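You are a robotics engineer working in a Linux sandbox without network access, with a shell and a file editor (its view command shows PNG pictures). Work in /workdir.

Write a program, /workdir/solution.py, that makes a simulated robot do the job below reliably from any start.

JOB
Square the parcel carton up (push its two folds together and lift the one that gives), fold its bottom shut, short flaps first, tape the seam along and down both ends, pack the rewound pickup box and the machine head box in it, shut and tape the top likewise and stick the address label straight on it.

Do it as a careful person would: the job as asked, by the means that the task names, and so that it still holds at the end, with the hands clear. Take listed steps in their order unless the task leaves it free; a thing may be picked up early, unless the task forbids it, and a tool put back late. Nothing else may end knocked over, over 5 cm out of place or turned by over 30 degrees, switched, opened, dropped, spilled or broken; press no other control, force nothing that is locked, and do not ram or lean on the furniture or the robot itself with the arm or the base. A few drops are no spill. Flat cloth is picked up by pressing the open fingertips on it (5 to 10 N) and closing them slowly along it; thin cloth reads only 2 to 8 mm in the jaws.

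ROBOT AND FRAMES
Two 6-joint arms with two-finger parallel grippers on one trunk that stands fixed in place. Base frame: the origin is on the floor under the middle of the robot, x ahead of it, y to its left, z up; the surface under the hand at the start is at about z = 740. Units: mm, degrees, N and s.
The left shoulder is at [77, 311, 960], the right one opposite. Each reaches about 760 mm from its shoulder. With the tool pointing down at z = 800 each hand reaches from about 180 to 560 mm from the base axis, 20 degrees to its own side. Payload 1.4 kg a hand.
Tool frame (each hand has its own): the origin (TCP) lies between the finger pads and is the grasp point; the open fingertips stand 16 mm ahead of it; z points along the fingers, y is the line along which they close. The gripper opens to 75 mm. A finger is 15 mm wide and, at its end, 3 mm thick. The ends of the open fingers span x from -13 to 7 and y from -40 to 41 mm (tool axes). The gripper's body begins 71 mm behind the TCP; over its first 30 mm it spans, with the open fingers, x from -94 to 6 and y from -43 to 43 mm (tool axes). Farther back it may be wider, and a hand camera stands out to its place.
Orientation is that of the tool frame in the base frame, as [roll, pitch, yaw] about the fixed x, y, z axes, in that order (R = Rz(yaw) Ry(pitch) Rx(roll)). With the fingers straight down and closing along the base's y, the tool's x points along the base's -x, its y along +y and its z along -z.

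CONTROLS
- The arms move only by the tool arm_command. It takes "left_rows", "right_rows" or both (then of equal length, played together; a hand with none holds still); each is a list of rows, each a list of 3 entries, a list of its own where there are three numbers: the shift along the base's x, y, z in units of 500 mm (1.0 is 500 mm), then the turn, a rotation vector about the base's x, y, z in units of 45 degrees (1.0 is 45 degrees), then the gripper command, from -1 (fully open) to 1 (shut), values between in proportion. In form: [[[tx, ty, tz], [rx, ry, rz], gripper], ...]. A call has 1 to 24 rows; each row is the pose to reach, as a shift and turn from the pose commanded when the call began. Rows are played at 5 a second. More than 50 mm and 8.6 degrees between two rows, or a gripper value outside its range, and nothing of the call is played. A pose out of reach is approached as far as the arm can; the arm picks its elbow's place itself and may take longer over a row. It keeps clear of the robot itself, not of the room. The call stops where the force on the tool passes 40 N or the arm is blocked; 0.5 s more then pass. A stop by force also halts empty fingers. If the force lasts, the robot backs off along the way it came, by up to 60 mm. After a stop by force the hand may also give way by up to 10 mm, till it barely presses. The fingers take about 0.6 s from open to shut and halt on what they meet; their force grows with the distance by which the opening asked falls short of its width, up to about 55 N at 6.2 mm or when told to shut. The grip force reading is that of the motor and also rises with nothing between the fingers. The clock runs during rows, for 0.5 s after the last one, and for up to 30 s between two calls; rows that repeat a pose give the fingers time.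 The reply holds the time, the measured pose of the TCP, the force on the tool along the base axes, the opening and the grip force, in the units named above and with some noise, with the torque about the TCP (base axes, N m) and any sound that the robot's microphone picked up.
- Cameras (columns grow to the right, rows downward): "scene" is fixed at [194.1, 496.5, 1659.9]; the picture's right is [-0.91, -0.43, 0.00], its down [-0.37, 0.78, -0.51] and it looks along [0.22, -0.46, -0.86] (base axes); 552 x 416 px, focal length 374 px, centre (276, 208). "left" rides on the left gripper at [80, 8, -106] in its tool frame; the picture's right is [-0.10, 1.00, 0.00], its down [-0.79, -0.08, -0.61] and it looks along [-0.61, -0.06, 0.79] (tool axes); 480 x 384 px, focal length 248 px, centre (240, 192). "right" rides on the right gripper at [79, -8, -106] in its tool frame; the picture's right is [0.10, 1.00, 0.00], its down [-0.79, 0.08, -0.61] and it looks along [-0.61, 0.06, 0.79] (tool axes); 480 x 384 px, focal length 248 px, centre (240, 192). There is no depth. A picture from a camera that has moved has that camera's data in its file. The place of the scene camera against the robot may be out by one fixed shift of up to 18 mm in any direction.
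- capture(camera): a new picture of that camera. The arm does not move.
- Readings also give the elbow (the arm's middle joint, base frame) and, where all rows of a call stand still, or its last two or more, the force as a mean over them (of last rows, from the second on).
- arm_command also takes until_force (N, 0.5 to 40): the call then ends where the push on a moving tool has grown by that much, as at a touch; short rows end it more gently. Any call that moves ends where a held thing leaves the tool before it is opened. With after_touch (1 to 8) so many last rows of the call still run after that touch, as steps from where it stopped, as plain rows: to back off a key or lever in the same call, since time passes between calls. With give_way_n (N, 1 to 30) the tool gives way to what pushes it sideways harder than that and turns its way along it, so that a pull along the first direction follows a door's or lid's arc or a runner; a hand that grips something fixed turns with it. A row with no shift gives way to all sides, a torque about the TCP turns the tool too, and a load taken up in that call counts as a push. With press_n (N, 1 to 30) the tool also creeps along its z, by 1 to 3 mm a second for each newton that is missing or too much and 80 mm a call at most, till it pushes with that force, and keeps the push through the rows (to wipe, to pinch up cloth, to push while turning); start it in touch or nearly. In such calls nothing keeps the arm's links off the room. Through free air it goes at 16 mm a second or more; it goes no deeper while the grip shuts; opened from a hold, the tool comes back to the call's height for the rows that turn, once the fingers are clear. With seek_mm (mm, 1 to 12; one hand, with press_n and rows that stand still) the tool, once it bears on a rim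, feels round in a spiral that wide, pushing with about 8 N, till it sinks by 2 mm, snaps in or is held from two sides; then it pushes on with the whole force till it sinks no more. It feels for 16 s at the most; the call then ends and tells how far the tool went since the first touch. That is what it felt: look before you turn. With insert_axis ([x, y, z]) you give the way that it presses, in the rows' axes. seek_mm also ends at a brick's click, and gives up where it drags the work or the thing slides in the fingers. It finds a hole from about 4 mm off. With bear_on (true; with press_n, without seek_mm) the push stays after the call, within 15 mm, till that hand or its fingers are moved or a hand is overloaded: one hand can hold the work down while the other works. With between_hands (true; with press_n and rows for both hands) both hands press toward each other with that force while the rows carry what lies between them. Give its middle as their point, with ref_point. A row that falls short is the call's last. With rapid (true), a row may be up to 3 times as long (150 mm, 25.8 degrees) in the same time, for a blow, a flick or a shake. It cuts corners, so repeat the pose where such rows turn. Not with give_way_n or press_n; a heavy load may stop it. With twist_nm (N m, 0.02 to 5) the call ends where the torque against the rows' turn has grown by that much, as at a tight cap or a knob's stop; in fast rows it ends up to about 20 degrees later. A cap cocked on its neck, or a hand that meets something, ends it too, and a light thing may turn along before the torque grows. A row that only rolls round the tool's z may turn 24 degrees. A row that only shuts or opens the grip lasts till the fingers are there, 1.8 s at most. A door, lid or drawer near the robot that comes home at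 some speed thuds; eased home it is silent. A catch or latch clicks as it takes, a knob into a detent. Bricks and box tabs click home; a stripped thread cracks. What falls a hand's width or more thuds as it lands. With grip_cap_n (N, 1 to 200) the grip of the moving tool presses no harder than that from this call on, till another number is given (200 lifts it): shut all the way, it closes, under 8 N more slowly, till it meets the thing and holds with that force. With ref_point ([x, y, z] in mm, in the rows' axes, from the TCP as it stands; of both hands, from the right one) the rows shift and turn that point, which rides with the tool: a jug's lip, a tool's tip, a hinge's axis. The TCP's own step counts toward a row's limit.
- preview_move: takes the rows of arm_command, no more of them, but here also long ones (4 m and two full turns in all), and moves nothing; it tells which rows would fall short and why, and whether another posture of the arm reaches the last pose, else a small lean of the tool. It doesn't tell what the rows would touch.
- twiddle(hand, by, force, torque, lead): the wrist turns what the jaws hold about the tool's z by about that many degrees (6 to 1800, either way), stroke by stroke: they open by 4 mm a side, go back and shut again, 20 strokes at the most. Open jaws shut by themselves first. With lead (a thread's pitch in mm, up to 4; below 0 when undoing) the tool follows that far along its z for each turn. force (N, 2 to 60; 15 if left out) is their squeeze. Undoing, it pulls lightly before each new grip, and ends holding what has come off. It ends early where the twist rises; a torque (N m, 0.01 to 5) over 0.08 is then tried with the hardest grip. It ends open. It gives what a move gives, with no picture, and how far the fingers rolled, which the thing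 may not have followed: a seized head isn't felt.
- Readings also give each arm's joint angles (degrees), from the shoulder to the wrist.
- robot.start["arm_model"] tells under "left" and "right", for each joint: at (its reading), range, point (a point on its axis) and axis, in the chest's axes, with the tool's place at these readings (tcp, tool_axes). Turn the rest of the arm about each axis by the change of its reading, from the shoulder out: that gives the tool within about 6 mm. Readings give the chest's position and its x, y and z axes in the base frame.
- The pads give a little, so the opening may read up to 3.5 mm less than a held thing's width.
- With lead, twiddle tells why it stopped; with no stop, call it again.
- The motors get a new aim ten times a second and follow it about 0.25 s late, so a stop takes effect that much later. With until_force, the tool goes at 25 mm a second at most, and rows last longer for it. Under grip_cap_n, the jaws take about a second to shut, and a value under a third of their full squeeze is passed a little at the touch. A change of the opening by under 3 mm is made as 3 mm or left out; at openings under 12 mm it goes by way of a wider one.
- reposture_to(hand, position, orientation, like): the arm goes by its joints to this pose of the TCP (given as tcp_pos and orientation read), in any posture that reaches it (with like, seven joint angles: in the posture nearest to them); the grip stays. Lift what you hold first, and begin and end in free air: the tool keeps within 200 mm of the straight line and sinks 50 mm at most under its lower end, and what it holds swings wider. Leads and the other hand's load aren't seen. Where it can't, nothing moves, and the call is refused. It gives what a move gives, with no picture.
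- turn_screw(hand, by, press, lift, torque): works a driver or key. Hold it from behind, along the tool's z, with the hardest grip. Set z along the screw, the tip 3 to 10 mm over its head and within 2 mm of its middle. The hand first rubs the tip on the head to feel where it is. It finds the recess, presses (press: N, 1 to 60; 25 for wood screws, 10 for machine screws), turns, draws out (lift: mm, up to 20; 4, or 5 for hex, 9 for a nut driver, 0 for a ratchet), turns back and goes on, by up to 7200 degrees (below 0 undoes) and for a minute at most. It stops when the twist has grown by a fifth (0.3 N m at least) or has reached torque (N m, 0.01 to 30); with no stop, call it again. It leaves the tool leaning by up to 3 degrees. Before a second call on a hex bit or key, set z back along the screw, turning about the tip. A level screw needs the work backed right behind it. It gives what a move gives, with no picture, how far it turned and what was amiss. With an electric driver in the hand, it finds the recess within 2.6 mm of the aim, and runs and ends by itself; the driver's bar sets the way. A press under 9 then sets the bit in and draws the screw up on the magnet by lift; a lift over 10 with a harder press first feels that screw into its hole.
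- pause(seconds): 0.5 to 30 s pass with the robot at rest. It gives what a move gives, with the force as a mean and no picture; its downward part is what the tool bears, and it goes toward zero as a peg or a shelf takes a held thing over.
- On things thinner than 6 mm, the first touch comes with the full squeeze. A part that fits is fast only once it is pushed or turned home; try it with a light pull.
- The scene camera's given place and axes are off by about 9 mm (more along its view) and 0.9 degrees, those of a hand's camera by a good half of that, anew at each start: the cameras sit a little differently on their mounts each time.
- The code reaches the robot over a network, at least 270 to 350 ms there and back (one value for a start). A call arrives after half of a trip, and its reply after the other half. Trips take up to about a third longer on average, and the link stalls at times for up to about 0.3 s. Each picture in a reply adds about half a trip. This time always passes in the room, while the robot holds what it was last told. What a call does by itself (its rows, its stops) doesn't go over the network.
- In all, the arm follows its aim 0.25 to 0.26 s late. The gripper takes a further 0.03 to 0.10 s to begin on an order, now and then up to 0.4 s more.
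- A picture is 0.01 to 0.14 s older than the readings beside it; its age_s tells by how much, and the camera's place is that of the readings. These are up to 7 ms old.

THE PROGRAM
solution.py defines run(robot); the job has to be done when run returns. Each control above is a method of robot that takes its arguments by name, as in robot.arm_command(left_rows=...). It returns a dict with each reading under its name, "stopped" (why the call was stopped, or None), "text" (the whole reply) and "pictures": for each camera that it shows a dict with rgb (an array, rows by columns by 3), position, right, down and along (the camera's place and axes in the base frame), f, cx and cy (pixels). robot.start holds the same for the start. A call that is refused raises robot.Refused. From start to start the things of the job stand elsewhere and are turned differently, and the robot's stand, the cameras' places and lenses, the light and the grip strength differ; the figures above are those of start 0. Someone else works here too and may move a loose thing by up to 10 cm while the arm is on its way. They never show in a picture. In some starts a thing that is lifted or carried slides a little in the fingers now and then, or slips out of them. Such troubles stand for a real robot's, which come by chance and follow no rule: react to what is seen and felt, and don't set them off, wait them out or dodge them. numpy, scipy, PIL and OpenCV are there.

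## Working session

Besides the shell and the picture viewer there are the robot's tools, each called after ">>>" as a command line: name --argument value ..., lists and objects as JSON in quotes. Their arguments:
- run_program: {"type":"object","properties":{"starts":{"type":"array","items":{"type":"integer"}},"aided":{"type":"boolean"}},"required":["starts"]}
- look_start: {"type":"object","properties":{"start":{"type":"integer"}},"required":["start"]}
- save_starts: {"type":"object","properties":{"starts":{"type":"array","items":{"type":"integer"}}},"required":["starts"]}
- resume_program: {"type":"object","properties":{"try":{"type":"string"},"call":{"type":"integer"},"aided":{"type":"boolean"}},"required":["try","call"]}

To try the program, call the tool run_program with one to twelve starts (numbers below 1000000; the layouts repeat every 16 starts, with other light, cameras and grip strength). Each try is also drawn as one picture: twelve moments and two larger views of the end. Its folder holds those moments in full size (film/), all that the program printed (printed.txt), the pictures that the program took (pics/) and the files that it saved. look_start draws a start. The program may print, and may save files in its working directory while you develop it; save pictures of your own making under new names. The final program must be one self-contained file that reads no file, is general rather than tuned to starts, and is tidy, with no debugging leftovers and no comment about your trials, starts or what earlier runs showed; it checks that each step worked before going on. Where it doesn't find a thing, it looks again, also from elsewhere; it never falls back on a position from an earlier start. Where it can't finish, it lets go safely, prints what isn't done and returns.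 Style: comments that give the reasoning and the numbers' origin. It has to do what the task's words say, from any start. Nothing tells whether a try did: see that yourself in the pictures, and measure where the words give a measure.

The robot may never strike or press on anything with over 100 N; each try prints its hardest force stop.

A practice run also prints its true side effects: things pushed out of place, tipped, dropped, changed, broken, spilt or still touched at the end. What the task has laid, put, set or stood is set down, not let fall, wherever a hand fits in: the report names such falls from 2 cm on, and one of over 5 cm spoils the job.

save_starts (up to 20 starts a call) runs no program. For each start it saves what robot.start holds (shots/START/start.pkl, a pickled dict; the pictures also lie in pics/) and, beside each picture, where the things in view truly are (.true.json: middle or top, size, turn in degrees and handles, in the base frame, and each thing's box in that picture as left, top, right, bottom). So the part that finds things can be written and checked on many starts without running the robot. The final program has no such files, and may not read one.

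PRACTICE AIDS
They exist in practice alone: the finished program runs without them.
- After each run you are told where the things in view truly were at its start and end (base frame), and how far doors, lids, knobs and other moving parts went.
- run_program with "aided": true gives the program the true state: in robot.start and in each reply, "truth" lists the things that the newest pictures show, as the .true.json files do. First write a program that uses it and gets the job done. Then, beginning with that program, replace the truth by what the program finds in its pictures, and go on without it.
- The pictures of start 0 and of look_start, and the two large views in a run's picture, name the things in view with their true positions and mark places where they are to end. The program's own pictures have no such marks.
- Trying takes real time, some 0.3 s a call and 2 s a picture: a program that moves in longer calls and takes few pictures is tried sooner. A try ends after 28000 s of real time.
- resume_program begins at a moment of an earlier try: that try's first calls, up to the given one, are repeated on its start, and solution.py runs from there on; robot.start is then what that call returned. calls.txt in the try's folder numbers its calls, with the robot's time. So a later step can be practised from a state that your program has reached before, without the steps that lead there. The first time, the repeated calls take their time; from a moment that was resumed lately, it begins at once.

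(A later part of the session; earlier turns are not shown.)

```bash
cd /workdir; cat core.py
```

```text
import functools
import itertools
from collections import namedtuple

import cv2
import numpy as np
from scipy.optimize import least_squares
from scipy.sparse.csgraph import dijkstra
from scipy.spatial.transform import Rotation


# ---------------------------------------------------------------- geometry

def V(*a):
    return np.array(a, float)


X, Y, Z = np.eye(3)
HANDS = ('left', 'right')
TABLE = 740.0


def unit(v):
    return np.asarray(v, float) / np.linalg.norm(v)


def sin(deg):
    return np.sin(np.radians(deg))


def cos(deg):
    return np.cos(np.radians(deg))


def exp(turn):
    """Rotation matrix of a rotation vector in degrees."""
    return cv2.Rodrigues(np.radians(turn))[0]


def log(R):
    return np.degrees(Rotation.from_matrix(R).as_rotvec())


def Rz(deg):
    return exp(Z * deg)


def heading(deg):
    return V(cos(deg), sin(deg), 0)


def azimuth(v):
    return np.degrees(np.arctan2(v[1], v[0]))


def wrap(deg, period=360):
    return (deg + period / 2) % period - period / 2


def cross(a, b):
    return V(a[1] * b[2] - a[2] * b[1], a[2] * b[0] - a[0] * b[2], a[0] * b[1] - a[1] * b[0])


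def frame(z, x):
    """Axes with this z, and x as near to the given one as can be."""
    z = unit(z)
    x = unit(x - z * (x @ z))
    return np.array([x, cross(z, x), z]).T


def blend(A, B, t):
    return exp(log(B @ A.T) * t) @ A


DOWN = frame(-Z, -X)


def tool(az, tilt, roll=0):
    """Fingers leaning by tilt from straight down toward az; at roll 0 the camera trails."""
    return Rz(az) @ exp(-Y * tilt) @ DOWN @ Rz(roll)


Box = namedtuple('Box', 'c R size')


def box_distance(P, box):
    d = np.abs((P - box.c) @ box.R) - np.asarray(box.size) / 2
    return np.linalg.norm(np.maximum(d, 0), axis=-1) + np.minimum(d.max(-1), 0)


# ---------------------------------------------------------------- the arms

# Link lengths and joint ranges as robot.start["arm_model"] gives them.
BASE = {'left': V(60, 300, 960), 'right': V(60, -300, 960)}
UPPER, FORE, WRIST, CRANK = 264.0, 252.2, 74.0, 13.76
HAND = V(44, 0, 166.3)
Q_MIN, Q_MAX = V(-140, -88, 2, -88, -88, -118), V(140, 118, 175, 88, 88, 118)
# Each joint is a spring (N m/rad): torque reading over deflection.
STIFFNESS = V(80, 80, 80, 10, 10, 10)
TIP = V(0, 0, 16)


def ik(hand, p, R):
    """Joint angles, least margin to a limit (degrees) and points along the links; takes stacks."""
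    W = p - R @ HAND - BASE[hand]
    a = np.arctan2(W[..., 1], W[..., 0])
    ca, sa = np.cos(a), np.sin(a)

    def in_plane(v):
        return ca * v[..., 0] + sa * v[..., 1], ca * v[..., 1] - sa * v[..., 0], v[..., 2]

    def point(r, z):
        return BASE[hand] + np.stack([(20 + r) * ca, (20 + r) * sa, z], -1)

    zx, zy, zz = in_plane(R[..., 2])
    xx, xy, xz = in_plane(R[..., 0])
    yaw, pitch = np.arcsin(np.clip(zy, -1, 1)), np.arctan2(-zz, zx)
    cp, sp = np.cos(pitch), np.sin(pitch)
    roll = np.arctan2(np.cos(yaw) * xy - np.sin(yaw) * (xx * cp - xz * sp), -xx * sp - xz * cp)
    r, z = np.hypot(W[..., 0], W[..., 1]) - 20 - WRIST * cp, W[..., 2] + WRIST * sp
    d = np.hypot(r, z)
    bend = np.arccos(np.clip((d * d - UPPER ** 2 - FORE ** 2) / (2 * UPPER * FORE), -1, 1))
    j2 = np.arctan2(r, z) - np.arctan2(FORE * np.sin(bend), UPPER + FORE * np.cos(bend))
    j3 = bend + np.radians(CRANK)
    q = np.degrees(np.stack([a, j2, j3, pitch + np.pi / 2 - j2 - j3, yaw, roll], -1))
    margin = np.minimum(np.minimum(q - Q_MIN, Q_MAX - q).min(-1), (UPPER + FORE - d) / 2)
    elbow, wrist, last = point(UPPER * np.sin(j2), UPPER * np.cos(j2)), point(r, z), W + BASE[hand]
    motor = last + 55 * np.stack([sp * ca, sp * sa, cp], -1)
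    links = np.stack([elbow, .67 * elbow + .33 * wrist, .33 * elbow + .67 * wrist, wrist, last, motor], -2)
    return q, margin, links


def fk(hand, q):
    """TCP and axes at these joint angles; takes stacks."""
    a, j2, j3, j4, yaw, roll = np.moveaxis(q, -1, 0)[..., None]
    fore, pitch = j2 + j3 - CRANK, j2 + j3 + j4 - 90
    out, side = cos(a) * X + sin(a) * Y, cos(a) * Y - sin(a) * X
    ahead, below = cos(pitch) * out - sin(pitch) * Z, -sin(pitch) * out - cos(pitch) * Z
    last = (BASE[hand] + out * (20 + UPPER * sin(j2) + FORE * sin(fore))
            + Z * (UPPER * cos(j2) + FORE * cos(fore)) + WRIST * ahead)
    z, y = cos(yaw) * ahead + sin(yaw) * side, cos(yaw) * side - sin(yaw) * ahead
    x = cos(roll) * below + sin(roll) * y
    R = np.stack([x, np.cross(z, x), z], -1)
    return last + R @ HAND, R


def jacobian(hand, q):
    """Rows: the TCP's shift (m) and turn (rad) for one radian of each joint."""
    p, R = fk(hand, q)
    A, pitch = Rz(q[0]), q[1] + q[2] + q[3] - 90
    shoulder = BASE[hand] + 20 * A[:, 0]
    elbow = shoulder + A @ V(sin(q[1]), 0, cos(q[1])) * UPPER
    last = p - R @ HAND
    wrist = last - A @ V(cos(pitch), 0, -sin(pitch)) * WRIST
    axes = np.array([Z, A[:, 1], A[:, 1], A[:, 1], A @ V(sin(pitch), 0, cos(pitch)), R[:, 2]])
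    points = np.array([BASE[hand], shoulder, elbow, wrist, last, last])
    return np.vstack([np.cross(axes, p - points).T / 1000, axes.T])


def wrench(force, arm=0 * Z):
    """Force (N) and torque (N m) about the TCP, for a force that acts arm (mm) away from it."""
    return np.concatenate([force, cross(arm, force) / 1000])


@functools.lru_cache(None)
def hand_points(hand, opening):
    """Balls (middles in tool axes, radii) that cover the fin-shaped fingers, body and camera."""
    balls = []
    for side in (-1, 1):
        for z, x0, x1, thick in [(15, -7, 6, 3), (0, -17, 7, 4), (-18, -32, 8, 7), (-38, -50, 10, 14),
                                 (-50, -68, 11, 18), (-60, -92, 12, 21), (-70, -92, 12, 21)]:
            for x in np.linspace(x0, x1, 2 + int((x1 - x0) / 30)):
                balls += [(x, side * opening / 2, z, 0), (x, side * (opening / 2 + thick), z, 0)]
    balls += [(x, y, z, 0) for x in (-90, -44, 6) for y in (-43, 0, 43) for z in (-71, -85)]
    balls += [(-44, 0, -105, 30), (-44, 0, -135, 30), (-72, 0, -95, 18), (10, 0, -110, 8),
              (45, 0, -110, 8), (82, 8 if hand == 'left' else -8, -108, 18)]
    balls = np.array(balls, float)
    return balls[:, :3], balls[:, 3]


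def arm_balls(hand, p, R, opening):
    """Balls that cover hand and arm at these poses, their radii, and the joint margin."""
    _, margin, links = ik(hand, p, R)
    P, radii = hand_points(hand, opening)
    P = p[..., None, :] + P @ np.swapaxes(R, -1, -2)
    return np.concatenate([P, links], -2), np.r_[radii, 45, 38, 38, 42, 35, 36], margin


# The robot's own platform and mast, measured in the scene camera's pictures.
BODY = [Box(V(40, 0, 873), np.eye(3), (240, 840, 40)), Box(V(-40, 0, 1300), np.eye(3), (70, 70, 850))]


def clearance(P, radii, boxes, floor=TABLE):
    """Least distance of each set of balls from the table and the boxes."""
    d = (P[..., 2] - radii).min(-1) - floor
    for box in boxes:
        d = np.minimum(d, (box_distance(P, box) - radii).min(-1))
    return d


def arm_boxes(hand, p, R, opening):
    """The arm as an obstacle for the other one."""
    links = ik(hand, p, R)[2]
    boxes = [Box(p + R @ V(*c), R, size) for c, size in
             [((-5, 0, -4), (26, opening + 12, 40)), ((-21, 0, -34), (62, opening + 28, 22)),
              ((-41, 0, -58), (104, opening + 42, 28)), ((-44, 0, -85), (100, 86, 30)),
              ((-44, 0, -135), (64, 64, 70)), ((50, 0, -108), (100, 44, 36))]]
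    for a, b in (BASE[hand], links[0]), (links[0], links[3]), (links[3], links[4]), (links[4], links[5]):
        boxes.append(Box((a + b) / 2, frame(b - a, V(.3, .5, .8)), (76, 76, np.linalg.norm(b - a) + 60)))
    return boxes


def find_route(hand, start, goal, opening, boxes, held=None, wanted=25):
    """Joint angles along a free way between two postures, or None. A roadmap is searched, and
    only the legs of the shortest way are checked. Near its ends the way may be as tight as they are."""
    def room(q):
        p, R = fk(hand, q)
        P, radii, margin = arm_balls(hand, p, R, opening)
        if held is not None:
            P = np.concatenate([P, p[:, None] + held[0] @ np.swapaxes(R, 1, 2)], 1)
            radii = np.r_[radii, held[1]]
        return np.where(margin > min(3, tightest), clearance(P, radii, boxes), -99), p

    def leg(a, b):
        return a + (b - a) * np.linspace(0, 1, 2 + int(np.abs(b - a) @ lever / 22))[:, None]

    def free(q):
        d, p = room(q)
        near = [e - 2 + .25 * np.linalg.norm(p - at, axis=1) for e, at in zip(ends, places)]
        return d >= np.minimum(wanted, np.minimum(*near))

    lever = V(8, 8, 7, 4, 3, 2)  # about the mm that the hand moves for a degree of each joint
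    tightest = min(ik(hand, *fk(hand, q))[1] for q in (start, goal)) - 1
    ends, places = room(np.array([start, goal]))
    random = np.random.default_rng(0)
    for count in 0, 120, 500:
        nodes = [start, goal]
        for q in start, goal:
            p, R = fk(hand, q)
            for back, up in itertools.product((0, 40, 90), (0, 40, 90, 160)):
                nodes.append(ik(hand, p - R[:, 2] * back + Z * up, R)[0])
        t = random.random((count, 1))
        around = start + (goal - start) * t + random.normal(size=(count, 6)) * V(18, 18, 22, 22, 20, 25)
        nodes = np.vstack([nodes, around + V(0, -12, -5, 0, 0, 0)])
        keep = free(nodes) & (nodes > Q_MIN).all(1) & (nodes < Q_MAX).all(1)
        keep[:2] = True
        nodes = nodes[keep]
        cost = np.linalg.norm((nodes[:, None] - nodes) * lever, axis=2) + 40
        checked = set()
        for _ in range(40 + count):
            length, before = dijkstra(cost, indices=0, return_predecessors=True)
            if not np.isfinite(length[1]):
                break
            route = [1]
            while route[0]:
                route.insert(0, before[route[0]])
            for i, j in zip(route, route[1:]):
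                if (i, j) not in checked and not free(leg(nodes[i], nodes[j])).all():
                    cost[i, j] = cost[j, i] = 0
                    break
                checked.add((i, j))
            else:
                return np.vstack([leg(nodes[i], nodes[j])[1:] for i, j in zip(route, route[1:])])
    return None


# A wanted state of a hand: TCP, axes, opening (mm) and the wrench that it is to exert.
Way = namedtuple('Way', 'p R opening push', defaults=(None,) * 4)
FREE = np.zeros(6)


def fill(last, way):
    """What a way leaves out stays as it was."""
    return Way(*(a if b is None else b for a, b in zip(last, way)))


class Arms:
    """Plays wanted poses on the robot. The joints are springs, so a push or a carried weight
    is made by commanding each joint beyond its wanted angle by torque / stiffness."""

    def __init__(self, robot):
        self.robot, self.reply = robot, robot.start
        self.load = {h: (0.0, 0 * Z) for h in HANDS}
        self.sent = {h: self.pose(h) for h in HANDS}
        self.want = {h: Way(*self.pose(h), 75, FREE) for h in HANDS}

    def call(self, name, **args):
        reply = getattr(self.robot, name)(**args)
        if 'left_tcp_pos' in reply:
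            self.reply = reply
        return reply

    def pose(self, hand):
        R = Rotation.from_euler('xyz', self.reply[hand + '_orientation'], degrees=True).as_matrix()
        return np.array(self.reply[hand + '_tcp_pos'], float), R

    def opening(self, hand):
        return self.reply[hand + '_opening']

    def weight(self, hand, R):
        newtons, middle = self.load[hand]
        return wrench(newtons * Z, R @ middle)

    def command(self, hand, way):
        q = ik(hand, way.p, way.R)[0]
        J = jacobian(hand, q)
        bend = J.T @ (way.push + self.weight(hand, way.R)) / STIFFNESS
        # The robot calls an arm blocked once its command lies some 75 mm from it.
        bend *= .06 / max(.06, np.linalg.norm(J[:3] @ bend))
        return fk(hand, np.clip(q + np.degrees(bend), Q_MIN + 1, Q_MAX - 1))

    def line(self, hand, ways, step=35, turn=7, start=None):
        """Rows along straight lines through these ways; what a way leaves out stays as it was."""
        rows, last = [], start or self.want[hand]
        for way in ways:
            way = fill(last, way)
            spin = log(way.R @ last.R.T)
            n = int(np.ceil(max(1, np.linalg.norm(way.p - last.p) / step, np.linalg.norm(spin) / turn,
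                                np.linalg.norm(way.push[:3] - last.push[:3]) / 2.5)))
            for t in np.arange(1, n + 1) / n:
                rows.append(Way(last.p + (way.p - last.p) * t, exp(spin * t) @ last.R, way.opening,
                                last.push + (way.push - last.push) * t))
            last = way
        return rows

    def play(self, paths, **options):
        """Plays rows for one hand or both together; returns why it was stopped, or None."""
        paths = {h: list(itertools.accumulate(rows, fill, initial=self.want[h]))[1:] for h, rows in paths.items()}
        n = max(len(rows) for rows in paths.values())
        steps, last = [], dict(self.sent)
        for i in range(n):
            ways = {h: rows[min(i, len(rows) - 1)] for h, rows in paths.items()}
            poses = {h: self.command(h, way) for h, way in ways.items()}
            parts = int(np.ceil(max(max(1, np.linalg.norm(p - last[h][0]) / 48,
                                        np.linalg.norm(log(R @ last[h][1].T)) / 8.3)
                                    for h, (p, R) in poses.items())))
            for t in np.arange(1, parts + 1) / parts:
                steps.append({h: (last[h][0] + (p - last[h][0]) * t, blend(last[h][1], R, t), ways[h])
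                              for h, (p, R) in poses.items()})
            last.update(poses)
        for i in range(0, len(steps), 24):
            chunk = steps[i:i + 24]
            rows = {h + '_rows': [[((s[h][0] - self.sent[h][0]) / 500).tolist(),
                                   (log(s[h][1] @ self.sent[h][1].T) / 45).tolist(),
                                   float(np.clip(1 - s[h][2].opening / 37.5, -1, 1))] for s in chunk]
                    for h in paths}
            reply = self.call('arm_command', **rows, **options)
            for h in paths:
                self.sent[h], self.want[h] = chunk[-1][h][:2], chunk[-1][h][2]
            if reply['stopped'] or 'as far as the arm can' in reply['text']:
                self.recover(paths)
                return reply['stopped'] or 'out of reach'
        return None

    def recover(self, hands):
        """After a stop the commanded pose isn't told; the motors' torque shows where it lies."""
        self.call('pause', seconds=1)
        for h in hands:
            p, R = self.pose(h)
            q = ik(h, p, R)[0]
            felt = np.r_[self.reply.get(h + '_mean force', self.reply[h + '_contact_force']),
                         self.reply[h + '_torque']]
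            self.sent[h] = fk(h, q - np.degrees(jacobian(h, q).T @ felt / STIFFNESS))
            self.want[h] = Way(p, R, self.want[h].opening, FREE)

    def move(self, hand, *ways, step=35, turn=7, **options):
        return self.play({hand: self.line(hand, ways, step, turn)}, **options)

    def move_both(self, left, right, step=35, turn=7):
        return self.play({'left': self.line('left', left, step, turn),
                          'right': self.line('right', right, step, turn)})

    def shift(self, hand, by, **options):
        return self.move(hand, Way(self.want[hand].p + by), **options)

    def grip(self, hand, opening, **options):
        way = self.want[hand]._replace(opening=opening)
        return self.play({hand: [way] * 3}, **options)

    def error(self, hand):
        """How far the hand is from where it is wanted: shift (mm) and turn (degrees)."""
        (p, R), want = self.pose(hand), self.want[hand]
        return p - want.p, log(R @ want.R.T)

    def exerted(self, hand, point=TIP):
        """The force (N) that the hand exerts at this point of the tool, from the springs' deflection."""
        p, R = self.pose(hand)
        q = ik(hand, p, R)[0]
        J = jacobian(hand, q)
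        torque = STIFFNESS * np.radians(ik(hand, *self.sent[hand])[0] - q) - J.T @ self.weight(hand, R)
        A = J.T @ np.array([wrench(e, R @ point) for e in np.eye(3)]).T
        friction = V(.8, .8, .8, .15, .15, .15)
        return np.linalg.lstsq(A / friction[:, None], torque / friction, rcond=None)[0]
```

```bash
cd /workdir; cat job.py
```

```text
from core import *


# ---------------------------------------------------------------- the things

# Carton: half the distances between the walls' middle planes, half the walls' height, a flap.
HALF = V(111.75, 76.75, 50.5)
FLAP, CARD = 76.0, 3.5
SIDES = {'left': X, 'right': -X, 'near': Y, 'far': -Y}
# From the walls' middle down to the table: on the open flaps, and on the shut bottom.
ON_FLAPS, ON_BOTTOM = HALF[2] + FLAP, HALF[2] + CARD
# With the seam at this azimuth the left arm comes along it and the right arm across it.
SEAM = 135


class Carton(namedtuple('Carton', 'c R foot')):
    """Middle of the walls and axes: x along the seam to the left, z out of the end being worked on."""

    def at(self, x, y, z):
        return self.c + self.R @ V(x, y, z)

    def top(self, x, y, z=0):
        return self.at(x, y, ON_BOTTOM - 1 + z)

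    def flap(self, side, angle):
        """Middle of the hinge and axes: y out of the outer face, z up the flap. 90 degrees is shut."""
        n = SIDES[side]
        hinge = n * HALF + Z * (HALF[2] - 4 * abs(n[0]))  # the short flaps fold under the long ones
        up, out = Z * cos(angle) - n * sin(angle), n * cos(angle) + Z * sin(angle)
        return self.at(*hinge), self.R @ np.array([cross(out, up), out, up]).T

    def flap_box(self, side, angle):
        hinge, F = self.flap(side, angle)
        return Box(hinge + F[:, 2] * FLAP / 2, F, (144 if SIDES[side][0] else 214, 12, FLAP))

    def walls(self):
        return [Box(self.at(*(n * (HALF + 4) + Z * (HALF[2] - self.foot) / 2)), self.R,
                    V(227, 157, HALF[2] + self.foot) * (1 - abs(n)) + 12 * abs(n)) for n in SIDES.values()]

    def block(self, flaps=FLAP):
        height = self.foot + HALF[2] + flaps
        return Box(self.at(0, 0, height / 2 - self.foot), self.R, (227, 157, height))

    def pinch(self, side, angle, along, skew, sign, opening=0):
        """A grip on a long flap's faces, 20 mm from its edge."""
        hinge, F = self.flap(side, angle)
        z = self.R[:, 0] * sin(skew) - F[:, 2] * cos(skew)
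        return Way(hinge + F[:, 2] * (FLAP - 20) + self.R[:, 0] * along, frame(z, sign * cross(F[:, 1], z)),
                   opening, FREE)


def tipped(edge, az, tilt, foot):
    """The carton on its way from lying (0) to standing (90), about the edge that it rolls over."""
    R = exp(heading(az) * (tilt - 90)) @ Rz(az)
    return Carton(edge - R @ V(0, HALF[1] + CARD / 2, -foot), R, foot)


# The gun's frame lies in its roller: x from the handle to the nose, y toward the roll, z along the axle.
GUN_PARTS = [((-107, 60, 0), (110, 110, 58)), ((-30, 12, 0), (84, 50, 58)), ((-231, 34.5, 0), (128, 22, 32))]
GUN_BALLS = np.array([(-285, 34.5, 0, 20), (-250, 34.5, 0, 20), (-107, 60, 0, 58), (-50, 15, 0, 32), (0, 0, 0, 28)])
GUN_WEIGHT, GUN_MIDDLE = 4.4, V(-115, 50, 0)
GOODS = {'rewound pickup box': V(110, 52, 40), 'machine head box': V(125, 50, 35)}
LABEL = V(114, 76, 0)

Pose = namedtuple('Pose', 'p R')


def within(frame_, inner):
    return Pose(frame_.p + frame_.R @ inner.p, frame_.R @ inner.R)


def inverse(pose):
    return Pose(-pose.p @ pose.R, pose.R.T)


def gun_boxes(gun):
    return [Box(gun.p + gun.R @ V(*c), gun.R, size) for c, size in GUN_PARTS]


def handle_grip(lean, along, turn):
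    """The hand in the gun's frame, its jaws across the handle."""
    return Pose(V(along, 34.5, 0), exp(-Y * lean) @ DOWN @ Rz(turn))


def taping(carton, along, up, tilt):
    """The gun with its roller on the seam's line, its handle rising by tilt toward where it goes."""
    t = carton.R[:, 0]
    return Pose(carton.top(along, 0, up), frame(cross(t, Z), -t * cos(tilt) - Z * sin(tilt)) @ np.diag([1, -1, -1]))


def at_tip(point, R, force=0 * Z, opening=0, tip=TIP):
    """The way that brings this point of the tool to a place, where it exerts a force."""
    return Way(point - R @ tip, R, opening, wrench(force, R @ tip))


def backed(way, by, opening=None):
    """The same way, drawn back along the fingers."""
    return Way(way.p - way.R[:, 2] * by, way.R, way.opening if opening is None else opening, FREE)


def raised(way, by, opening=None):
    return Way(way.p + Z * by, way.R, way.opening if opening is None else opening, FREE)


def grown(boxes, by):
    return [Box(b.c, b.R, np.add(b.size, 2 * by)) for b in boxes]


def grid(*axes):
    return list(itertools.product(*axes))


OTHER = {'left': 'right', 'right': 'left'}


class Trouble(Exception):
    """A step didn't work."""


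class Job(Arms):
    def __init__(self, robot):
        super().__init__(robot)
        self.things = {}  # name: the boxes that it takes up
        self.carries = {h: None for h in HANDS}  # balls round what a hand holds, in its axes

    # ------------------------------------------------------------ planning

    def room(self, *skip):
        return BODY + [box for name, boxes in self.things.items() if name not in skip for box in boxes]

    def arm(self, hand, *ways):
        """The arm at these ways, or where it is; the robot's own guard wants 40 mm between the hands."""
        return [box for way in ways or [self.want[hand]] for box in grown(arm_boxes(hand, *way[:3]), 12)]

    def rate(self, hand, paths, boxes, touched=(), held=None):
        """The least of joint margin and clearance along each path. Only the fingertips may come
        near the touched boxes, which are given for all ways of a path at once or for each one."""
        p, R = (np.array([[way[i] for way in path] for path in paths]) for i in (0, 1))
        score = 1.5 * ik(hand, p, R)[1].min(1)
        able = score > 0
        for k, way in enumerate(paths[0]):
            P, radii, _ = arm_balls(hand, p[able, k], R[able, k], way.opening)
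            palm = np.r_[hand_points(hand, 0)[0][:, 2] < -30, [True] * 6]
            near = touched[k] if touched and isinstance(touched[0], list) else touched
            gap = np.minimum(clearance(P, radii, boxes, -1e3), clearance(P[:, palm], radii[palm], near) + 4)
            if held is not None:
                load = p[able, k, None] + held[0] @ np.swapaxes(R[able, k], 1, 2)
                gap = np.minimum(gap, clearance(load, held[1], boxes, -1e3))
            score[able] = np.minimum(score[able], gap)
        return score

    def plan(self, hand, path, options, boxes, touched=(), cost=None, held=None):
        """The option whose path has the most room; beyond 22 mm (15 degrees) only its cost counts."""
        score = self.rate(hand, [path(*option) for option in options], boxes, touched, held)
        best = np.argmax(np.minimum(score, 22) + .02 * np.minimum(score, 50) - 100 * (score < 2)
                         - [cost(*option) if cost else 0 for option in options])
        self.planned(hand, path, options[best], score[best])
        return options[best]

    def planned(self, hand, path, option, score):
        if score < 0:
            raise Trouble(f'the {hand} hand finds no room for {path.__name__}')

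    def go(self, hand, way, *skip):
        """Through free air, round everything that is known."""
        last = self.want[hand]
        way = fill(last, way)
        ends = [ik(hand, w.p, w.R)[0] for w in (last, way)]
        route = find_route(hand, *ends, max(last.opening, way.opening),
                           self.room(*skip) + self.arm(OTHER[hand]), self.carries[hand])
        if route is None:
            raise Trouble(f'the {hand} hand finds no free way')
        route = np.vstack([route[1:-1:2], route[-1:]])
        self.play({hand: [Way(p, R, way.opening, FREE) for p, R in zip(*fk(hand, route))]})

    def play(self, paths, **options):
        stopped = super().play(paths, **options)
        if stopped:
            raise Trouble(stopped)

    def against(self, hand, ways, step=8):
        """Plays ways while the other hand, which holds the carton, takes up their level force."""
        rows, hold = self.line(hand, ways, step, 5), self.want[OTHER[hand]]
        holds = [hold._replace(push=hold.push + wrench(-w.push[:3] * V(1, 1, 0), (w.p - hold.p) * V(1, 1, 0)))
                 for w in rows]
        self.play({hand: rows, OTHER[hand]: holds})
        self.want[OTHER[hand]] = hold

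    def park(self, hand, *points):
        """Takes a hand out of the way, and out of the scene camera's sight of these points."""
        side, now = 1 if hand == 'left' else -1, ik(hand, *self.want[hand][:2])[0]
        rays = np.array([unit(point - self.eye) for point in points])

        def parking(az, out, up, tilt):
            return [Way(BASE[hand] + heading(side * az) * out + Z * up, tool(side * az, tilt), 75)]

        def cost(*option):
            way = parking(*option)[0]
            P, radii, _ = arm_balls(hand, way.p, way.R, 75)
            gap = np.linalg.norm(np.cross(P[:, None] - self.eye, rays), axis=-1).min(1) - radii
            return np.maximum(40 - gap, 0).sum() / 10 + np.abs(ik(hand, way.p, way.R)[0] - now).max() / 15

        options = [(az, *rest) for az in range(-10, 81, 10) for rest in [(215, 10, 0), (260, 50, 10)]]
        self.go(hand, parking(*self.plan(hand, parking, options, self.room(), cost=cost))[0])

    # ------------------------------------------------------------ squaring up

    def square_up(self):
        """Pushes the folds together; the right one gives, and is lifted over the left wall's arc."""
        middle, (right, ahead, _) = self.flat.p, self.flat.R.T
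        inward = {'left': right, 'right': -right}
        fold = {'left': middle - right * 113 - ahead * 15, 'right': middle + right * 263 - ahead * 15}

        def arc(hand, angle):
            return (right * (cos(angle) - 1) + Z * sin(angle) * .95) * 150 * (hand == 'right')

        def finger(hand, tilt, skew, roll):
            R = tool(azimuth(inward[hand]), tilt, roll)
            return R @ exp(Y * skew)

        R = {}
        for hand in HANDS:
            def pushing(*option):
                return [at_tip(fold[hand] + Z * 2 + by, finger(hand, *option))
                        for by in (-inward[hand] * 14, arc(hand, 45), arc(hand, 92))]

            options = grid((35, 42, 50), range(-40, 41, 8), (90, -90))
            option = self.plan(hand, pushing, options, self.room('carton'),
                               cost=lambda tilt, skew, roll: abs(tilt - 40) / 4 + abs(skew) / 4)
            R[hand] = finger(hand, *option)
            self.go(hand, at_tip(fold[hand] - inward[hand] * 14 + Z * 45, R[hand]))
        self.confirm('carton')

        def both(*stages, step=8):
            self.move_both(*[[stage(h) for stage in stages] for h in HANDS], step=step)

        def tips():
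            return {h: within(Pose(*self.pose(h)), Pose(TIP, np.eye(3))).p for h in HANDS}

        # The table gives the fingertips' height: the right one has to meet the upper layer.
        both(lambda h: at_tip(fold[h] - inward[h] * 14 + Z * 4, R[h]),
             lambda h: at_tip(fold[h] - inward[h] * 14, R[h], -Z * 4))
        for h, tip in tips().items():
            fold[h][2] = tip[2]
        fold['right'][2] += 7 - 6.5 * abs(R['right'][2, 0])

        def pushed(angle, newtons, gap=0, lift=0):
            return lambda h: at_tip(fold[h] + arc(h, angle) - inward[h] * gap, R[h],
                                    inward[h] * newtons + Z * (lift if h == 'right' else -3))

        both(pushed(0, 0, 14), pushed(0, 0, 14))
        fold['right'][2] -= self.error('right')[0][2]
        both(pushed(0, 0), pushed(0, 4), step=5)
        both(pushed(0, 16), pushed(0, 16))
        before = tips()
        self.note('pushed')
        both(*[pushed(angle, 16, lift=3) for angle in (0, 3, 6, 10, 14, 18)])
        self.note('lifted')
        both(*[pushed(angle, newtons, lift=2) for angle, newtons in [(24, 13), (30, 9)]])
        after = tips()
        closer = (before['right'] - before['left'] - after['right'] + after['left']) @ right
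        self.note(f'closer {closer:.0f}')
        both(*[pushed(angle, newtons) for angle, newtons in [(38, 6), (46, 4), (58, 3), (70, 3), (82, 2), (92, 2)]])
        self.note('upright')
        both(pushed(75, 0), lambda h: at_tip(fold[h] + arc(h, 70) - inward[h] * 40 + Z * 40, R[h]), step=15)
        self.expect_tube(tips()['left'])

    def expect_tube(self, left_tip):
        az = azimuth(-self.flat.R[:, 0])
        self.carton = tipped(self.flat.p + self.flat.R[:, 1] * ON_FLAPS, az, 0, ON_FLAPS)
        self.shear = 70
        self.things['carton'] = grown([self.carton.block()], 20)

    # ------------------------------------------------------------ turning the carton

    def stand_up(self):
        """Lifts the lying carton by its upper flap and stands it on the work spot, that flap's end up."""
        lying, foot = self.carton, self.carton.foot
        az, t = azimuth(lying.R[:, 0]), lying.R[:, 0]
        edge = lying.at(0, HALF[1] + CARD / 2, -foot)
        goal = self.spot + heading(SEAM + 90) * (HALF[1] + CARD / 2)
        forward = heading(SEAM - 90)

        def sheared(angle):
            """Where the upper wall lies against its square place."""
            return (-t * cos(angle) + Z * (sin(angle) - 1)) * 2 * HALF[1]

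        def standing_up(along, skew, sign, bent, tilts=(0, 25, 50, 70, 90)):
            ways = []
            for tilt in tilts:
                k = np.clip((tilt - 8) / 56, 0, 1)
                lift = np.interp(tilt, (0, 20, 64, 74), (0, 15, 15, 0))
                carton = tipped(edge + (goal - edge) * k + Z * lift, az + (SEAM - az) * k, tilt, foot)
                ways.append(carton.pinch('far', np.interp(tilt, (0, 70), (-22, bent)), along, skew, sign))
            return ways

        def stand(*option):
            ways = standing_up(*option)
            first = ways[0]._replace(p=ways[0].p + sheared(self.shear))
            return [backed(first, 60, 75), first, *ways, ways[-1]._replace(p=ways[-1].p + forward * 15 + Z * 25)]

        options = grid((-25, 0, 25), range(-45, 46, 15), (1, -1), (0, -8, -16, -24))
        option = self.plan('right', stand, options, self.room('carton'),
                           cost=lambda along, skew, sign, bent: abs(along) / 8 + abs(skew) / 15 - bent / 3)
        before, first, square = stand(*option)[:3]
        self.go('right', before)
        self.confirm('carton')
        self.move('right', first._replace(opening=75), step=15)
        self.grip('right', 0)
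        self.note('pinched')
        if abs(self.shear - 90) > 4:
            # Its creases spring back: bent to 130 degrees, the walls come to rest nearly square.
            self.move('right', *[Way(square.p + sheared(a), push=wrench(-Z * 2))
                                 for a in np.linspace(self.shear, 130, 8)], step=10)
            self.note('overbent')
            self.move('right', *[Way(square.p + sheared(a), push=FREE) for a in (120, 110, 100, 90)], step=10)
        self.load['right'] = 2.0, V(0, 0, 0)
        self.move('right', *standing_up(*option, tilts=range(5, 71, 5)), step=15)
        self.note('hanging')
        self.load['right'] = 0.0, V(0, 0, 0)
        self.move('right', *standing_up(*option, tilts=(74, 78, 82)), step=8)
        # Where the hanging edge has landed isn't known: go on forward and down till the hand sinks no more.
        lowest = standing_up(*option)[-1].p[2]
        for _ in range(10):
            height, way = self.pose('right')[0][2], self.want['right']
            p = way.p + forward * 11
            p[2] = max(p[2] - 10, height - 14)
            self.move('right', Way(p), step=6)
            self.note('landing')
            if height - self.pose('right')[0][2] < 3 and height < lowest + 14:
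                break
        self.move('right', Way(self.pose('right')[0] - forward * 10))
        self.grip('right', 50)
        self.move('right', raised(self.want['right'], 25), backed(raised(self.want['right'], 25), 25), step=20)
        self.carton, self.shear = tipped(goal, SEAM, 90, foot), 90
        self.things['carton'] = [self.carton.block()]

    def roll_over(self):
        """Lays the carton on its far wall. It hangs from two pads on its end walls, near the upper
        near edge, and turns between them by its own weight. Only the pads grip on card, not the
        fingers' backs, so each hand is open and bears with the inner edge of its lower fingertip."""
        carton = self.carton
        az, pivot = azimuth(carton.R[:, 0]), V(0, HALF[1] + CARD / 2 - 22, ON_BOTTOM - 1 - 36)
        last_az, start = 110, carton.at(*pivot)
        edge = self.spot - heading(last_az - 90) * 70
        arm = carton.R.T @ (start - carton.at(0, -HALF[1] - CARD / 2, -ON_FLAPS))

        def landing(angle):
            return edge + Rz(last_az) @ exp(X * angle) @ arm

        high = TABLE + np.linalg.norm(arm) + 18
        stations = [(start, az), (start + Z * 25, az), (V(*start[:2], high) + heading(az - 90) * 30, az),
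                    (V(*landing(52)[:2], high), last_az), *[(landing(a), last_az) for a in (62, 72, 81, 90)]]

        def pad(hand, option, station, gap=0, newtons=0, lift=0):
            (swing, roll), (p, az) = option, station
            out = heading(az) * (1 if hand == 'left' else -1)
            R = exp(heading(az) * swing) @ tool(azimuth(-out), 48, roll)
            return at_tip(p + out * (HALF[0] + CARD / 2 + gap), R, Z * lift - out * newtons, 75,
                          V(0, 37.5 * np.sign(R[:, 1] @ out), 16))

        grips = {}
        for hand in HANDS:
            def rolling(*option):
                return [pad(hand, option, stations[0], 25), *[pad(hand, option, s) for s in stations[::2]],
                        pad(hand, option, stations[-1], 25)]

            grips[hand] = self.plan(hand, rolling, grid(range(-50, 21, 10), (90, -90)), self.room('carton'),
                                    cost=lambda swing, roll: abs(swing + 15) / 10)
            self.go(hand, pad(hand, grips[hand], stations[0], 25))
        self.confirm('carton')

        def both(*stages, step=10):
            self.move_both(*[[pad(h, grips[h], *stage) for stage in stages] for h in HANDS], step=step, turn=3)

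        both((stations[0], 0, 0), (stations[0], 0, 7), step=7)
        self.note('squeezed')
        both(*[(s, 0, 7, 1.3) for s in stations[1:3]], step=7)
        self.note('lifted')
        both((stations[3], 0, 7, 1.3))
        self.note('carried')
        both(*[(s, 0, 7, .5) for s in stations[4:]], ((stations[-1][0] - Z * 5, last_az), 0, 7), step=8)
        self.note('laid')
        both((stations[-1], 0, 0), (stations[-1], 25, 0), ((stations[-1][0] + Z * 40, last_az), 35, 0), step=15)
        self.carton = tipped(edge + heading(last_az - 90) * (ON_FLAPS + ON_BOTTOM), last_az, 0, ON_BOTTOM)
        self.things['carton'] = [self.carton.block()]

    # ------------------------------------------------------------ folding shut

    def card(self, *skip):
        """The standing carton's walls and flaps."""
        return self.carton.walls() + [self.carton.flap_box(side, angle)
                                      for side, angle in self.flaps.items() if side not in skip]

    def fold(self, hand, side, last, offset, boxes):
        """Pushes a flap down with the fingertip while the other hand holds the carton. The tip
        slides on card, so it pushes along the flap's normal: a crease takes about 1.3 N mm a mm."""
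        carton, first = self.carton, self.flaps[side]
        strength = 2.8 if SIDES[side][0] else 5.0
        inward = azimuth(-carton.R @ SIDES[side])

        def way(option, angle):
            az, tilt, roll, rise = option
            hinge, F = carton.flap(side, angle)
            R = tool(inward + az, tilt * (1 - rise * np.clip(angle / 90, 0, 1)), roll)
            force = -F[:, 1] * strength * np.clip((angle - first) / 12, 0, 1)
            return at_tip(hinge + F @ V(0, 3, 62) + carton.R @ offset, R, force)

        angles = np.linspace(first - 24, last, 5)

        def folding(*option):
            return [way(option, angle) for angle in angles]

        options = grid(range(-90, 91, 15), (30, 40, 50, 60), range(-150, 181, 30), (0, .3, .6))
        touched = [self.card(side) + [carton.flap_box(side, max(angle, first))] for angle in angles]
        option = self.plan(hand, folding, options, self.room('carton') + boxes, touched,
                           lambda az, tilt, roll, rise: abs(az) / 30 + abs(tilt - 45) / 20)
        self.things['carton'] = self.card()
        self.go(hand, way(option, first - 24))
        self.against(hand, [way(option, angle) for angle in np.r_[first - 12:last:6, last]])
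        self.flaps[side] = last
        self.note('folded ' + side)
        return way(option, 45)

    def fold_short(self, hand, offset):
        """A short flap bent to 120 degrees comes to rest at about 65."""
        back = self.fold(hand, hand, 120, Y * offset, self.arm(OTHER[hand]))
        self.move_both(*[[back._replace(push=FREE), raised(back, 45)] if h == hand else [self.want[h]]
                         for h in HANDS], step=15)
        self.flaps[hand] = 65
        self.things['carton'] = self.card()

    def let_go(self, hand):
        self.move(hand, Way(push=FREE))
        self.grip(hand, 45)
        self.move(hand, backed(self.want[hand], 60), step=15)

    def shut(self):
        """Folds the four flaps, short ones first; ends with the left hand across the seam."""
        carton, t = self.carton, self.carton.R[:, 0]
        self.flaps = dict.fromkeys(SIDES, 0)

        # The carton slides at 1 N, so one hand always holds it by a long flap.
        def holding(along, skew, sign):
            way = carton.pinch('near', 0, along, skew, sign)
            return [backed(way, 50, 50), way]

        option = self.plan('right', holding, grid((-50, -70), range(0, 61, 15), (1, -1)), self.room('carton'),
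                           self.card('near'), lambda along, skew, sign: abs(skew - 40) / 10)
        before, hold = holding(*option)
        self.go('right', before)
        self.confirm('carton')
        self.move('right', hold._replace(opening=50), step=15)
        self.grip('right', 0)
        self.move('right', Way(push=wrench(-Z * 3)))
        self.note('holding')
        self.fold_short('left', 30)

        def corner(skew, sign, angles=(0, 45)):
            ways = [carton.pinch('far', angle, 88, skew, sign) for angle in angles]
            return [backed(ways[0], 55, 50), *ways]

        option = self.plan('left', corner, grid((-55, -65, -75), (1, -1)), self.room('carton'), self.card('far'),
                           lambda skew, sign: abs(skew + 65) / 5)
        before, hold, _ = corner(*option)
        self.go('left', before)
        self.move('left', hold._replace(opening=50), step=15)
        self.grip('left', 0)
        self.move('left', Way(push=wrench(-Z * 3)))
        self.note('corner')
        self.let_go('right')
        self.fold_short('right', -30)

        # A long flap jams on short ones that stand up. The finger's fin is long enough to hold
        # both down, till the far flap has come over them.
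        def fin(lean, off, up, newtons=0):
            R = exp(-t * lean) @ tool(azimuth(t), 42, 180)
            p = carton.at(57, off, HALF[2] - 2 + up) - R @ V(-7, 0, 16)
            return Way(p, R, 0, wrench(-Z * newtons, R @ V(-50, 0, -22)))

        def flattening(lean, off):
            return [fin(lean, off, up) for up in (75, 40, -4)]

        touched = [carton.flap_box('near', 0), carton.flap_box('far', 40)]
        fins = self.plan('right', flattening, grid(range(0, 31, 5), (0, 8, 16, 24)),
                         self.room('carton') + self.arm('left'), touched, lambda lean, off: lean / 8)
        self.go('right', fin(*fins, 75))
        self.move('right', fin(*fins, 40), fin(*fins, -4, 4), step=10)
        self.note('flattened')

        def turned(angle, moment):
            way = corner(*option, [angle])[1]
            push = wrench(-Z * 3, carton.flap('far', 0)[0] + t * 70 - way.p)
            return way._replace(push=push - np.r_[0, 0, 0, t * moment])

        self.move('left', *[turned(angle, .22) for angle in (10, 20, 32, 42)], step=8, turn=4)
        self.move('right', fin(fins[0], fins[1] + 5, 20), fin(fins[0], fins[1] + 10, 90), step=15)
        self.move('left', turned(45, .25), turn=4)
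        self.flaps.update(left=86, right=86, far=45)
        self.note('latched')

        self.fold('right', 'near', 90, -X * 30, self.arm('left'))
        press = self.want['right']
        self.move_both([turned(45, 0)._replace(push=FREE), turned(25, 0)._replace(push=FREE)],
                       [press._replace(push=wrench(-Z * 11, press.R @ TIP))], turn=5)
        self.flaps['far'] = 25
        self.let_go('left')
        self.fold('left', 'far', 90, X * 60, self.arm('right'))

        R = tool(azimuth(-t), 48)
        self.move_both([at_tip(carton.top(58, -12), R, -Z * 7), at_tip(carton.top(58, 0), R, -Z * 8, 44),
                        at_tip(carton.top(58, 0), R, -Z * 13, 44)], [self.want['right']], step=4, turn=5)
        self.move('right', Way(push=FREE))
        self.move('right', backed(raised(self.want['right'], 30), 40), step=20)
        self.things['carton'] = [carton.block(CARD)]
        self.note('shut')
```

```bash
cd /workdir; cat gun.py; echo ------; cat dev.py; echo ------; cat lay.py; echo -----; cat tools.py
```

```text
from ex import *
def gunpose(roller,t,tau):
    x=-(t*cos(tau)+Z*sin(tau)); y=-t*sin(tau)+Z*cos(tau)
    return roller,np.stack([x,y,np.cross(x,y)],1)
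def gungrip(gam,gx,rev=False):
    return V(gx-142,34.5,0),exp(-Y*gam)@DOWN@Rz(180 if rev else 0)
def key(az,top,gam,gx,rev,t0=76,t1=42):
    t=heading(az); P=[];RR=[]
    for s,z,tau in[(-121,-35,t0),(-121,11,t0-10),(0,11,55),(121,11,t1),(121,-35,t1),(121,-35,t1-12)]:
        o,G=gunpose(t*s+V(0,0,top+z),t,tau); g,R=gungrip(gam,gx,rev); P.append(o+G@g); RR.append(G@R)
    return np.array(P),np.array(RR)
def gun_truth(b):
    g=b.truth['red tape gun']; G=Rz(g['yaw']); return np.array(g['centre'])+G@V(142,-51.5,0),G
GUN=np.array([(-290,34.5,0,20),(-255,34.5,0,20),(-107,60,0,58),(-50,15,0,32),(0,0,0,28)],float)
def held_gun(gp,gR): return (GUN[:,:3]-gp)@gR,GUN[:,3]
GW=4.4; COM=V(-115,50,0)
def gunway(b,c,t,top,s,z,tau,F=0*Z,u=0):
    o,G=gunpose(V(c[0],c[1],top+z)+t*s+np.cross(Z,t)*u,t,tau); p=o+G@b.gp
    return Way(p,G@b.gR,0,wrench(F,o-p))
def gunsay(b,c,t,top,tag='',cams=('scene','left')):
    p,R=b.pose('right'); G=R@b.gR.T; o=p-G@b.gp; d=o-V(c[0],c[1],top)
    for k in cams: b.cap(k)
    print(tag,'roller s,u,z',V(d@t,d@np.cross(Z,t),d[2]),'tau',round(np.degrees(np.arcsin(-G[2,0]))),'F',b.exerted('right',-b.gp@b.gR),end=''); b.ang()
    for n,x in b.truth.items():
        if 'tape' in n and 'gun' not in n: print(x)
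def roller(b):
    p,R=b.pose('right'); G=R@b.gR.T; return p-G@b.gp,G
def roll_on(b,c,t,top,steps,n,tag='',look=False,gain=.8,cap=6):
    """steps: lists of (s,z,tau,N); n = direction of the press; tangential feed-forward follows what is exerted"""
    T=np.eye(3)-np.outer(n,n); ft=T@b.want['right'].push[:3]
    for st in steps:
        b.move('right',*[gunway(b,c,t,top,s,z,tau,n*N+ft,getattr(b,'du',0)) for s,z,tau,N in st],step=8)
        F=b.exerted('right',-b.gp@b.gR)-b.F0; ft=ft+gain*(T@F-ft); ft*=min(1,cap/max(np.linalg.norm(ft),1e-6))
        o,G=roller(b); d=o-V(c[0],c[1],top); u=np.cross(Z,t)
        print(f'#{b.n}',tag,st[-1],'at',V(d@t,d@u,d[2]),'tau',round(np.degrees(np.arcsin(-G[2,0]))),'F',V(F@t,F@u,F[2]),end='')
        if look: b.cap('scene'); b.ang()
        else: print()
def gun_boxes(o,G):
    return [Box(o+G@V(-107,60,0),G,(110,110,60)),Box(o+G@V(-30,12,0),G,(84,50,60)),Box(o+G@V(-228,34.5,0),G,(136,26,34))]
def find_hold(c,t,top,ways,gp,gR,ss=(-60,-20,20,60,90),fs=(45,62)):
    obst=[]
    for w in ways:
        G=w.R@gR.T; obst+=gun_boxes(w.p-G@gp,G)+[Box(x.c,x.R,np.array(x.size)+30) for x in arm_boxes('right',w.p,w.R,25)]
    out=[]; RR=GR[[i for i,g in enumerate(GRID) if g[1]<=50]]; GG=[g for g in GRID if g[1]<=50]
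    for s in ss:
        for f in fs:
            tip=V(c[0],c[1],top)+t*s-np.cross(Z,t)*f; p=tip-RR@TIP; m=ik('left',p,RR)[1]; I=np.where(m>6)[0]
            if not len(I): continue
            Q,r,_=arm_balls('left',p[I],RR[I],0); d=clearance(Q,r,obst+BODY)
            far=np.r_[hand_points('left',0)[0][:,2]<-30,[True]*6]; d=np.minimum(d,(Q[...,2]-r-top)[:,far].min(1)+10)
            sc=np.minimum(d,m[I]*2); j=sc.argmax(); out.append((sc[j].round(),s,f,GG[I[j]],d[j].round(),m[I[j]].round(),p[I[j]],RR[I[j]]))
    return sorted(out,key=lambda x:-x[0])
------
import pickle, core
from core import *
np.set_printoptions(precision=1, suppress=True, linewidth=200)
class Dev(Arms):
    n=0; verbose=True; strict=True
    def __init__(s,robot):
        s.truth={}; super().__init__(robot); s.take(robot.start)
    def take(s,r):
        for t in r.get('truth',[]) or []: s.truth[t['name']]=t
    def call(s,name,**k):
        s.n+=1; r=super().call(name,**k); s.take(r)
        if name=='arm_command':
            x=[l for l in r['text'].split('\n') if not l.startswith(('left_','right_','chest','time','left joints','right joints'))]
            if x or r['stopped']: print(f'  #{s.n} NOTE',r['stopped'],str(x)[:260])
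        return r
    def cap(s,c): return s.call('capture',camera=c)['pictures'][c]
    def play(s,paths,**k):
        for h,rows in paths.items():
            q,m,_=ik(h,np.array([w.p for w in rows]),np.array([w.R for w in rows]))
            if m.min()<0: print('  UNREACHABLE',h,m.argmin(),len(m),q[m.argmin()].round(),m.min().round())
        r=super().play(paths,**k)
        if r and s.strict: raise RuntimeError(r)
        if s.verbose:
            for h in paths: s.show(h)
        return r
    def show(s,h):
        p,R=s.pose(h); e,t=s.error(h)
        print(f"#{s.n} t{s.reply['time']:.0f} {h[0]}",p.round(),'e',e,t,'F',s.exerted(h),'op',s.opening(h),'m',ik(h,*s.sent[h])[1].round())
    def save(s,tag):
        d=dict(s.__dict__); d.pop('robot'); d['reply']={k:v for k,v in s.reply.items() if k!='pictures'}
        pickle.dump(d,open(f'state_{tag}.pkl','wb')); print('== saved',tag,'call',s.n)
    @classmethod
    def restore(cls,robot,path):
        s=cls.__new__(cls); d=pickle.load(open(path,'rb')); s.robot=robot
        if 'cmd' in d:
            s.reply=d['r']; s.n=d['n']; s.truth=d['truth']; s.sent=dict(d['cmd']); s.load={h:(0.,0*Z) for h in HANDS}
            s.want={h:Way(*s.sent[h],(1-d['g'][h])*37.5,FREE) for h in HANDS}
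        else: s.__dict__.update(d)
        s.take(robot.start); return s
    def ang(s):
        t=s.truth.get('parcel carton',{})
        print('   ',' '.join(f"{n[14]}{n.split()[3][0].upper()}={t['now']:.0f}" for n,t in sorted(s.truth.items()) if n.startswith('parcel carton ') and 'now' in t and not n.endswith(('back wall','right wall')) and abs(t['now'])>2.5),[int(x) for x in t.get('centre',[])],t.get('yaw'),t.get('tilt'))
def hop(b,goals,lift=90,opening=None):
    P={}
    for h,(p,R) in goals.items():
        w=b.want[h]; q0=ik(h,w.p+Z*lift,w.R)[0]; q1=ik(h,p+Z*lift,R)[0]
        P[h]=b.line(h,[Way(*fk(h,q0+(q1-q0)*t),opening,FREE) for t in np.linspace(0,1,2+int(np.abs(q1-q0).max()/7))]+[Way(p,R)],step=30)
    return b.play(P)
OTHER={'left':'right','right':'left'}
def tbox(t,grow=0): return Box(np.array(t['centre'],float),Rz(t['yaw']),np.array(t['size'])+grow)
def leaflet_box(c,yaw):
    n=heading(yaw+90); s=unit(n*96+Z*265); return Box(V(c[0],c[1],872)-n*48+n*20,frame(s,heading(yaw)),(420,44,282))
def room(b,skip=()):
    B=list(BODY)
    for n,t in b.truth.items():
        if n in('red tape gun','olive work board','label feeder','rewound pickup box','machine head box') and n not in skip: B.append(tbox(t))
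    t=b.truth.get('carton leaflet',{'centre':[738,-174],'yaw':-94}); B.append(leaflet_box(t['centre'],t['yaw']))
    return B
def other(b,h):
    o=OTHER[h]; return arm_boxes(o,*b.want[o][:2],b.want[o].opening)
def go(b,h,p,R,opening=None,boxes=(),held=None,skip=(),slow=1):
    w=b.want[h]; op=w.opening if opening is None else opening
    Q=find_route(h,ik(h,w.p,w.R)[0],ik(h,p,R)[0],max(op,w.opening),room(b,skip)+list(boxes)+other(b,h),held)
    if Q is None: raise RuntimeError('no route')
    Q=np.vstack([Q[:-1][::2//slow],Q[-1:]])
    return b.play({h:[Way(a,c,op,FREE) for a,c in zip(*fk(h,Q))]})
def cam_in_tool(h):
    s=1 if h=='left' else -1
    return V(80,8*s,-106),frame(V(-.61,-.06*s,.79),V(-.1*s,1,0))
def view(b,h,target,dirs,dists,boxes=(),held=None,up=18,opening=75):
    """best reachable pose that shows the target, looking along one of dirs"""
    o,K=cam_in_tool(h); K=K@exp(X*up); P=[];RR=[];pen=[]
    for i,d in enumerate(dirs):
        for j,r in enumerate(dists):
            for roll in range(0,360,15):
                R=frame(d,V(.3,.5,.8))@Rz(roll)@K.T; P.append(target-unit(d)*r-R@o); RR.append(R); pen.append(2*i+2*j)
    P,RR=np.array(P),np.array(RR); Q,r,m=arm_balls(h,P,RR,opening)
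    if held is not None: Q=np.concatenate([Q,P[:,None]+held[0]@np.swapaxes(RR,1,2)],1); r=np.r_[r,held[1]]
    d=clearance(Q,r,room(b,['red tape gun']*(held is not None))+list(boxes)+other(b,h))
    sc=np.minimum(np.minimum(m*3,d),40)-np.array(pen)-500*(m<3); i=sc.argmax(); print('view',h,m[i].round(),d[i].round()); return P[i],RR[i]
def dirv(az,el): return heading(az)*cos(el)-Z*sin(el)
------
import json,glob
from core import *
EDGE=[273,213,200,193,253,257,177,263,357,373,200,243,193,367,257,283]
def layout(k):
    T={}
    for f in glob.glob(f'/workdir/shots/{k}/pics/*.true.json'):
        j=json.load(open(f))
        for t in j['things']: T[t['name']]=t
    return T
def flat(k):
    t=layout(k)['parcel carton inside']; C=Rz(t['yaw']); c=np.array(t['top'])+C[:,1]*44.5; c[2]=740
    return c,C
if __name__=='__main__':
    G=[(az,t,r) for az in range(-60,100,10) for t in range(20,66,5) for r in range(-120,121,30)]
    for k in range(16):
        c,C=flat(k); u,w=C[:,0],C[:,1]; yaw=azimuth(u); s=f'{k:2d} {c[:2].round()} {yaw:.0f}'
        for h,p,a0,sg in('left',c-113*u-20*w,yaw,1),('right',c+263*u-20*w,yaw+180,-1):
            R=np.array([tool(a0+sg*a,t,r) for a,t,r in G]); m=ik(h,p+Z*3-R@TIP,R)[1]
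            ok=[g for g,x in zip(G,m) if x>8]
            s+=f' | {h} r={np.linalg.norm((p-BASE[h])[:2]):.0f} '+' '.join(f"t{t}:{min([g[0] for g in ok if g[1]==t and g[0]>=0],default=None)}" for t in (25,35,45,55,65))
        print(s)
-----
import numpy as np, cv2, json
from PIL import Image
def load(path):
    j=json.load(open(path[:-4]+'.json'))
    j['rgb']=np.array(Image.open(path).convert('RGB'))
    return j
def proj(c,P):
    P=np.asarray(P,float); d=P-np.array(c['position'])
    z=d@np.array(c['along'])
    return np.stack([c['cx']+c['f']*(d@np.array(c['right']))/z, c['cy']+c['f']*(d@np.array(c['down']))/z],-1)
def crop(path,box,s,out):
    im=Image.open(path).convert('RGB').crop(box)
    im=im.resize((int(im.width*s),int(im.height*s)),Image.LANCZOS); im.save(out); return im
def montage(paths,cols,out,s=1.0):
    ims=[Image.open(p).convert('RGB') if isinstance(p,str) else p for p in paths]
    ims=[i.resize((int(i.width*s),int(i.height*s)),Image.LANCZOS) for i in ims]
    w=max(i.width for i in ims);h=max(i.height for i in ims)
    rows=(len(ims)+cols-1)//cols
    W=Image.new('RGB',(w*cols,h*rows))
    for k,i in enumerate(ims): W.paste(i,((k%cols)*w,(k//cols)*h))
    W.save(out)
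import glob,sys
def pics(run,skip=3):
    return sorted(glob.glob(f'/workdir/runs/{run:03d}_*/pics/*.png'))[skip:]
def sheet(run,sel=None,cols=3,s=1.0,skip=3,out='v/a.png'):
    from PIL import ImageDraw
    f=pics(run,skip)
    if sel is not None: f=[f[i] for i in sel] if not isinstance(sel,slice) else f[sel]
    ims=[]
    for p in f:
        im=Image.open(p).convert('RGB'); ImageDraw.Draw(im).text((3,3),p.split('/')[-1][:-4],fill=(255,255,0)); ims.append(im)
    montage(ims,cols,out,s); print(len(pics(run,skip)),'pics')
def rect(c,o,ex,ey,xr,yr,s=3,grid=20):
    """rectified view of the plane o+x*ex+y*ey (y up)"""
    xs=np.arange(xr[0],xr[1],1/s); ys=np.arange(yr[1],yr[0],-1/s)
    P=np.array(o,float)+xs[None,:,None]*np.array(ex,float)+ys[:,None,None]*np.array(ey,float)
    uv=proj(c,P).astype(np.float32)
    im=cv2.remap(np.ascontiguousarray(c['rgb']),uv[...,0]-.5,uv[...,1]-.5,cv2.INTER_CUBIC)
    if grid:
        o2=im.copy()
        for x in range(int(np.ceil(xr[0]/grid))*grid,int(xr[1]),grid):
            k=int((x-xr[0])*s); cv2.line(o2,(k,0),(k,im.shape[0]),(0,255,255),1)
        for y in range(int(np.ceil(yr[0]/grid))*grid,int(yr[1]),grid):
            k=int((yr[1]-y)*s); cv2.line(o2,(0,k),(im.shape[1],k),(0,255,255),1)
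        im=cv2.addWeighted(im,.7,o2,.3,0)
        for x in range(int(np.ceil(xr[0]/grid))*grid,int(xr[1]),grid): cv2.putText(im,str(x),(int((x-xr[0])*s)+2,12),0,.4,(255,255,0))
        for y in range(int(np.ceil(yr[0]/grid))*grid,int(yr[1]),grid): cv2.putText(im,str(y),(2,int((yr[1]-y)*s)-2),0,.4,(255,255,0))
    return Image.fromarray(im)
```

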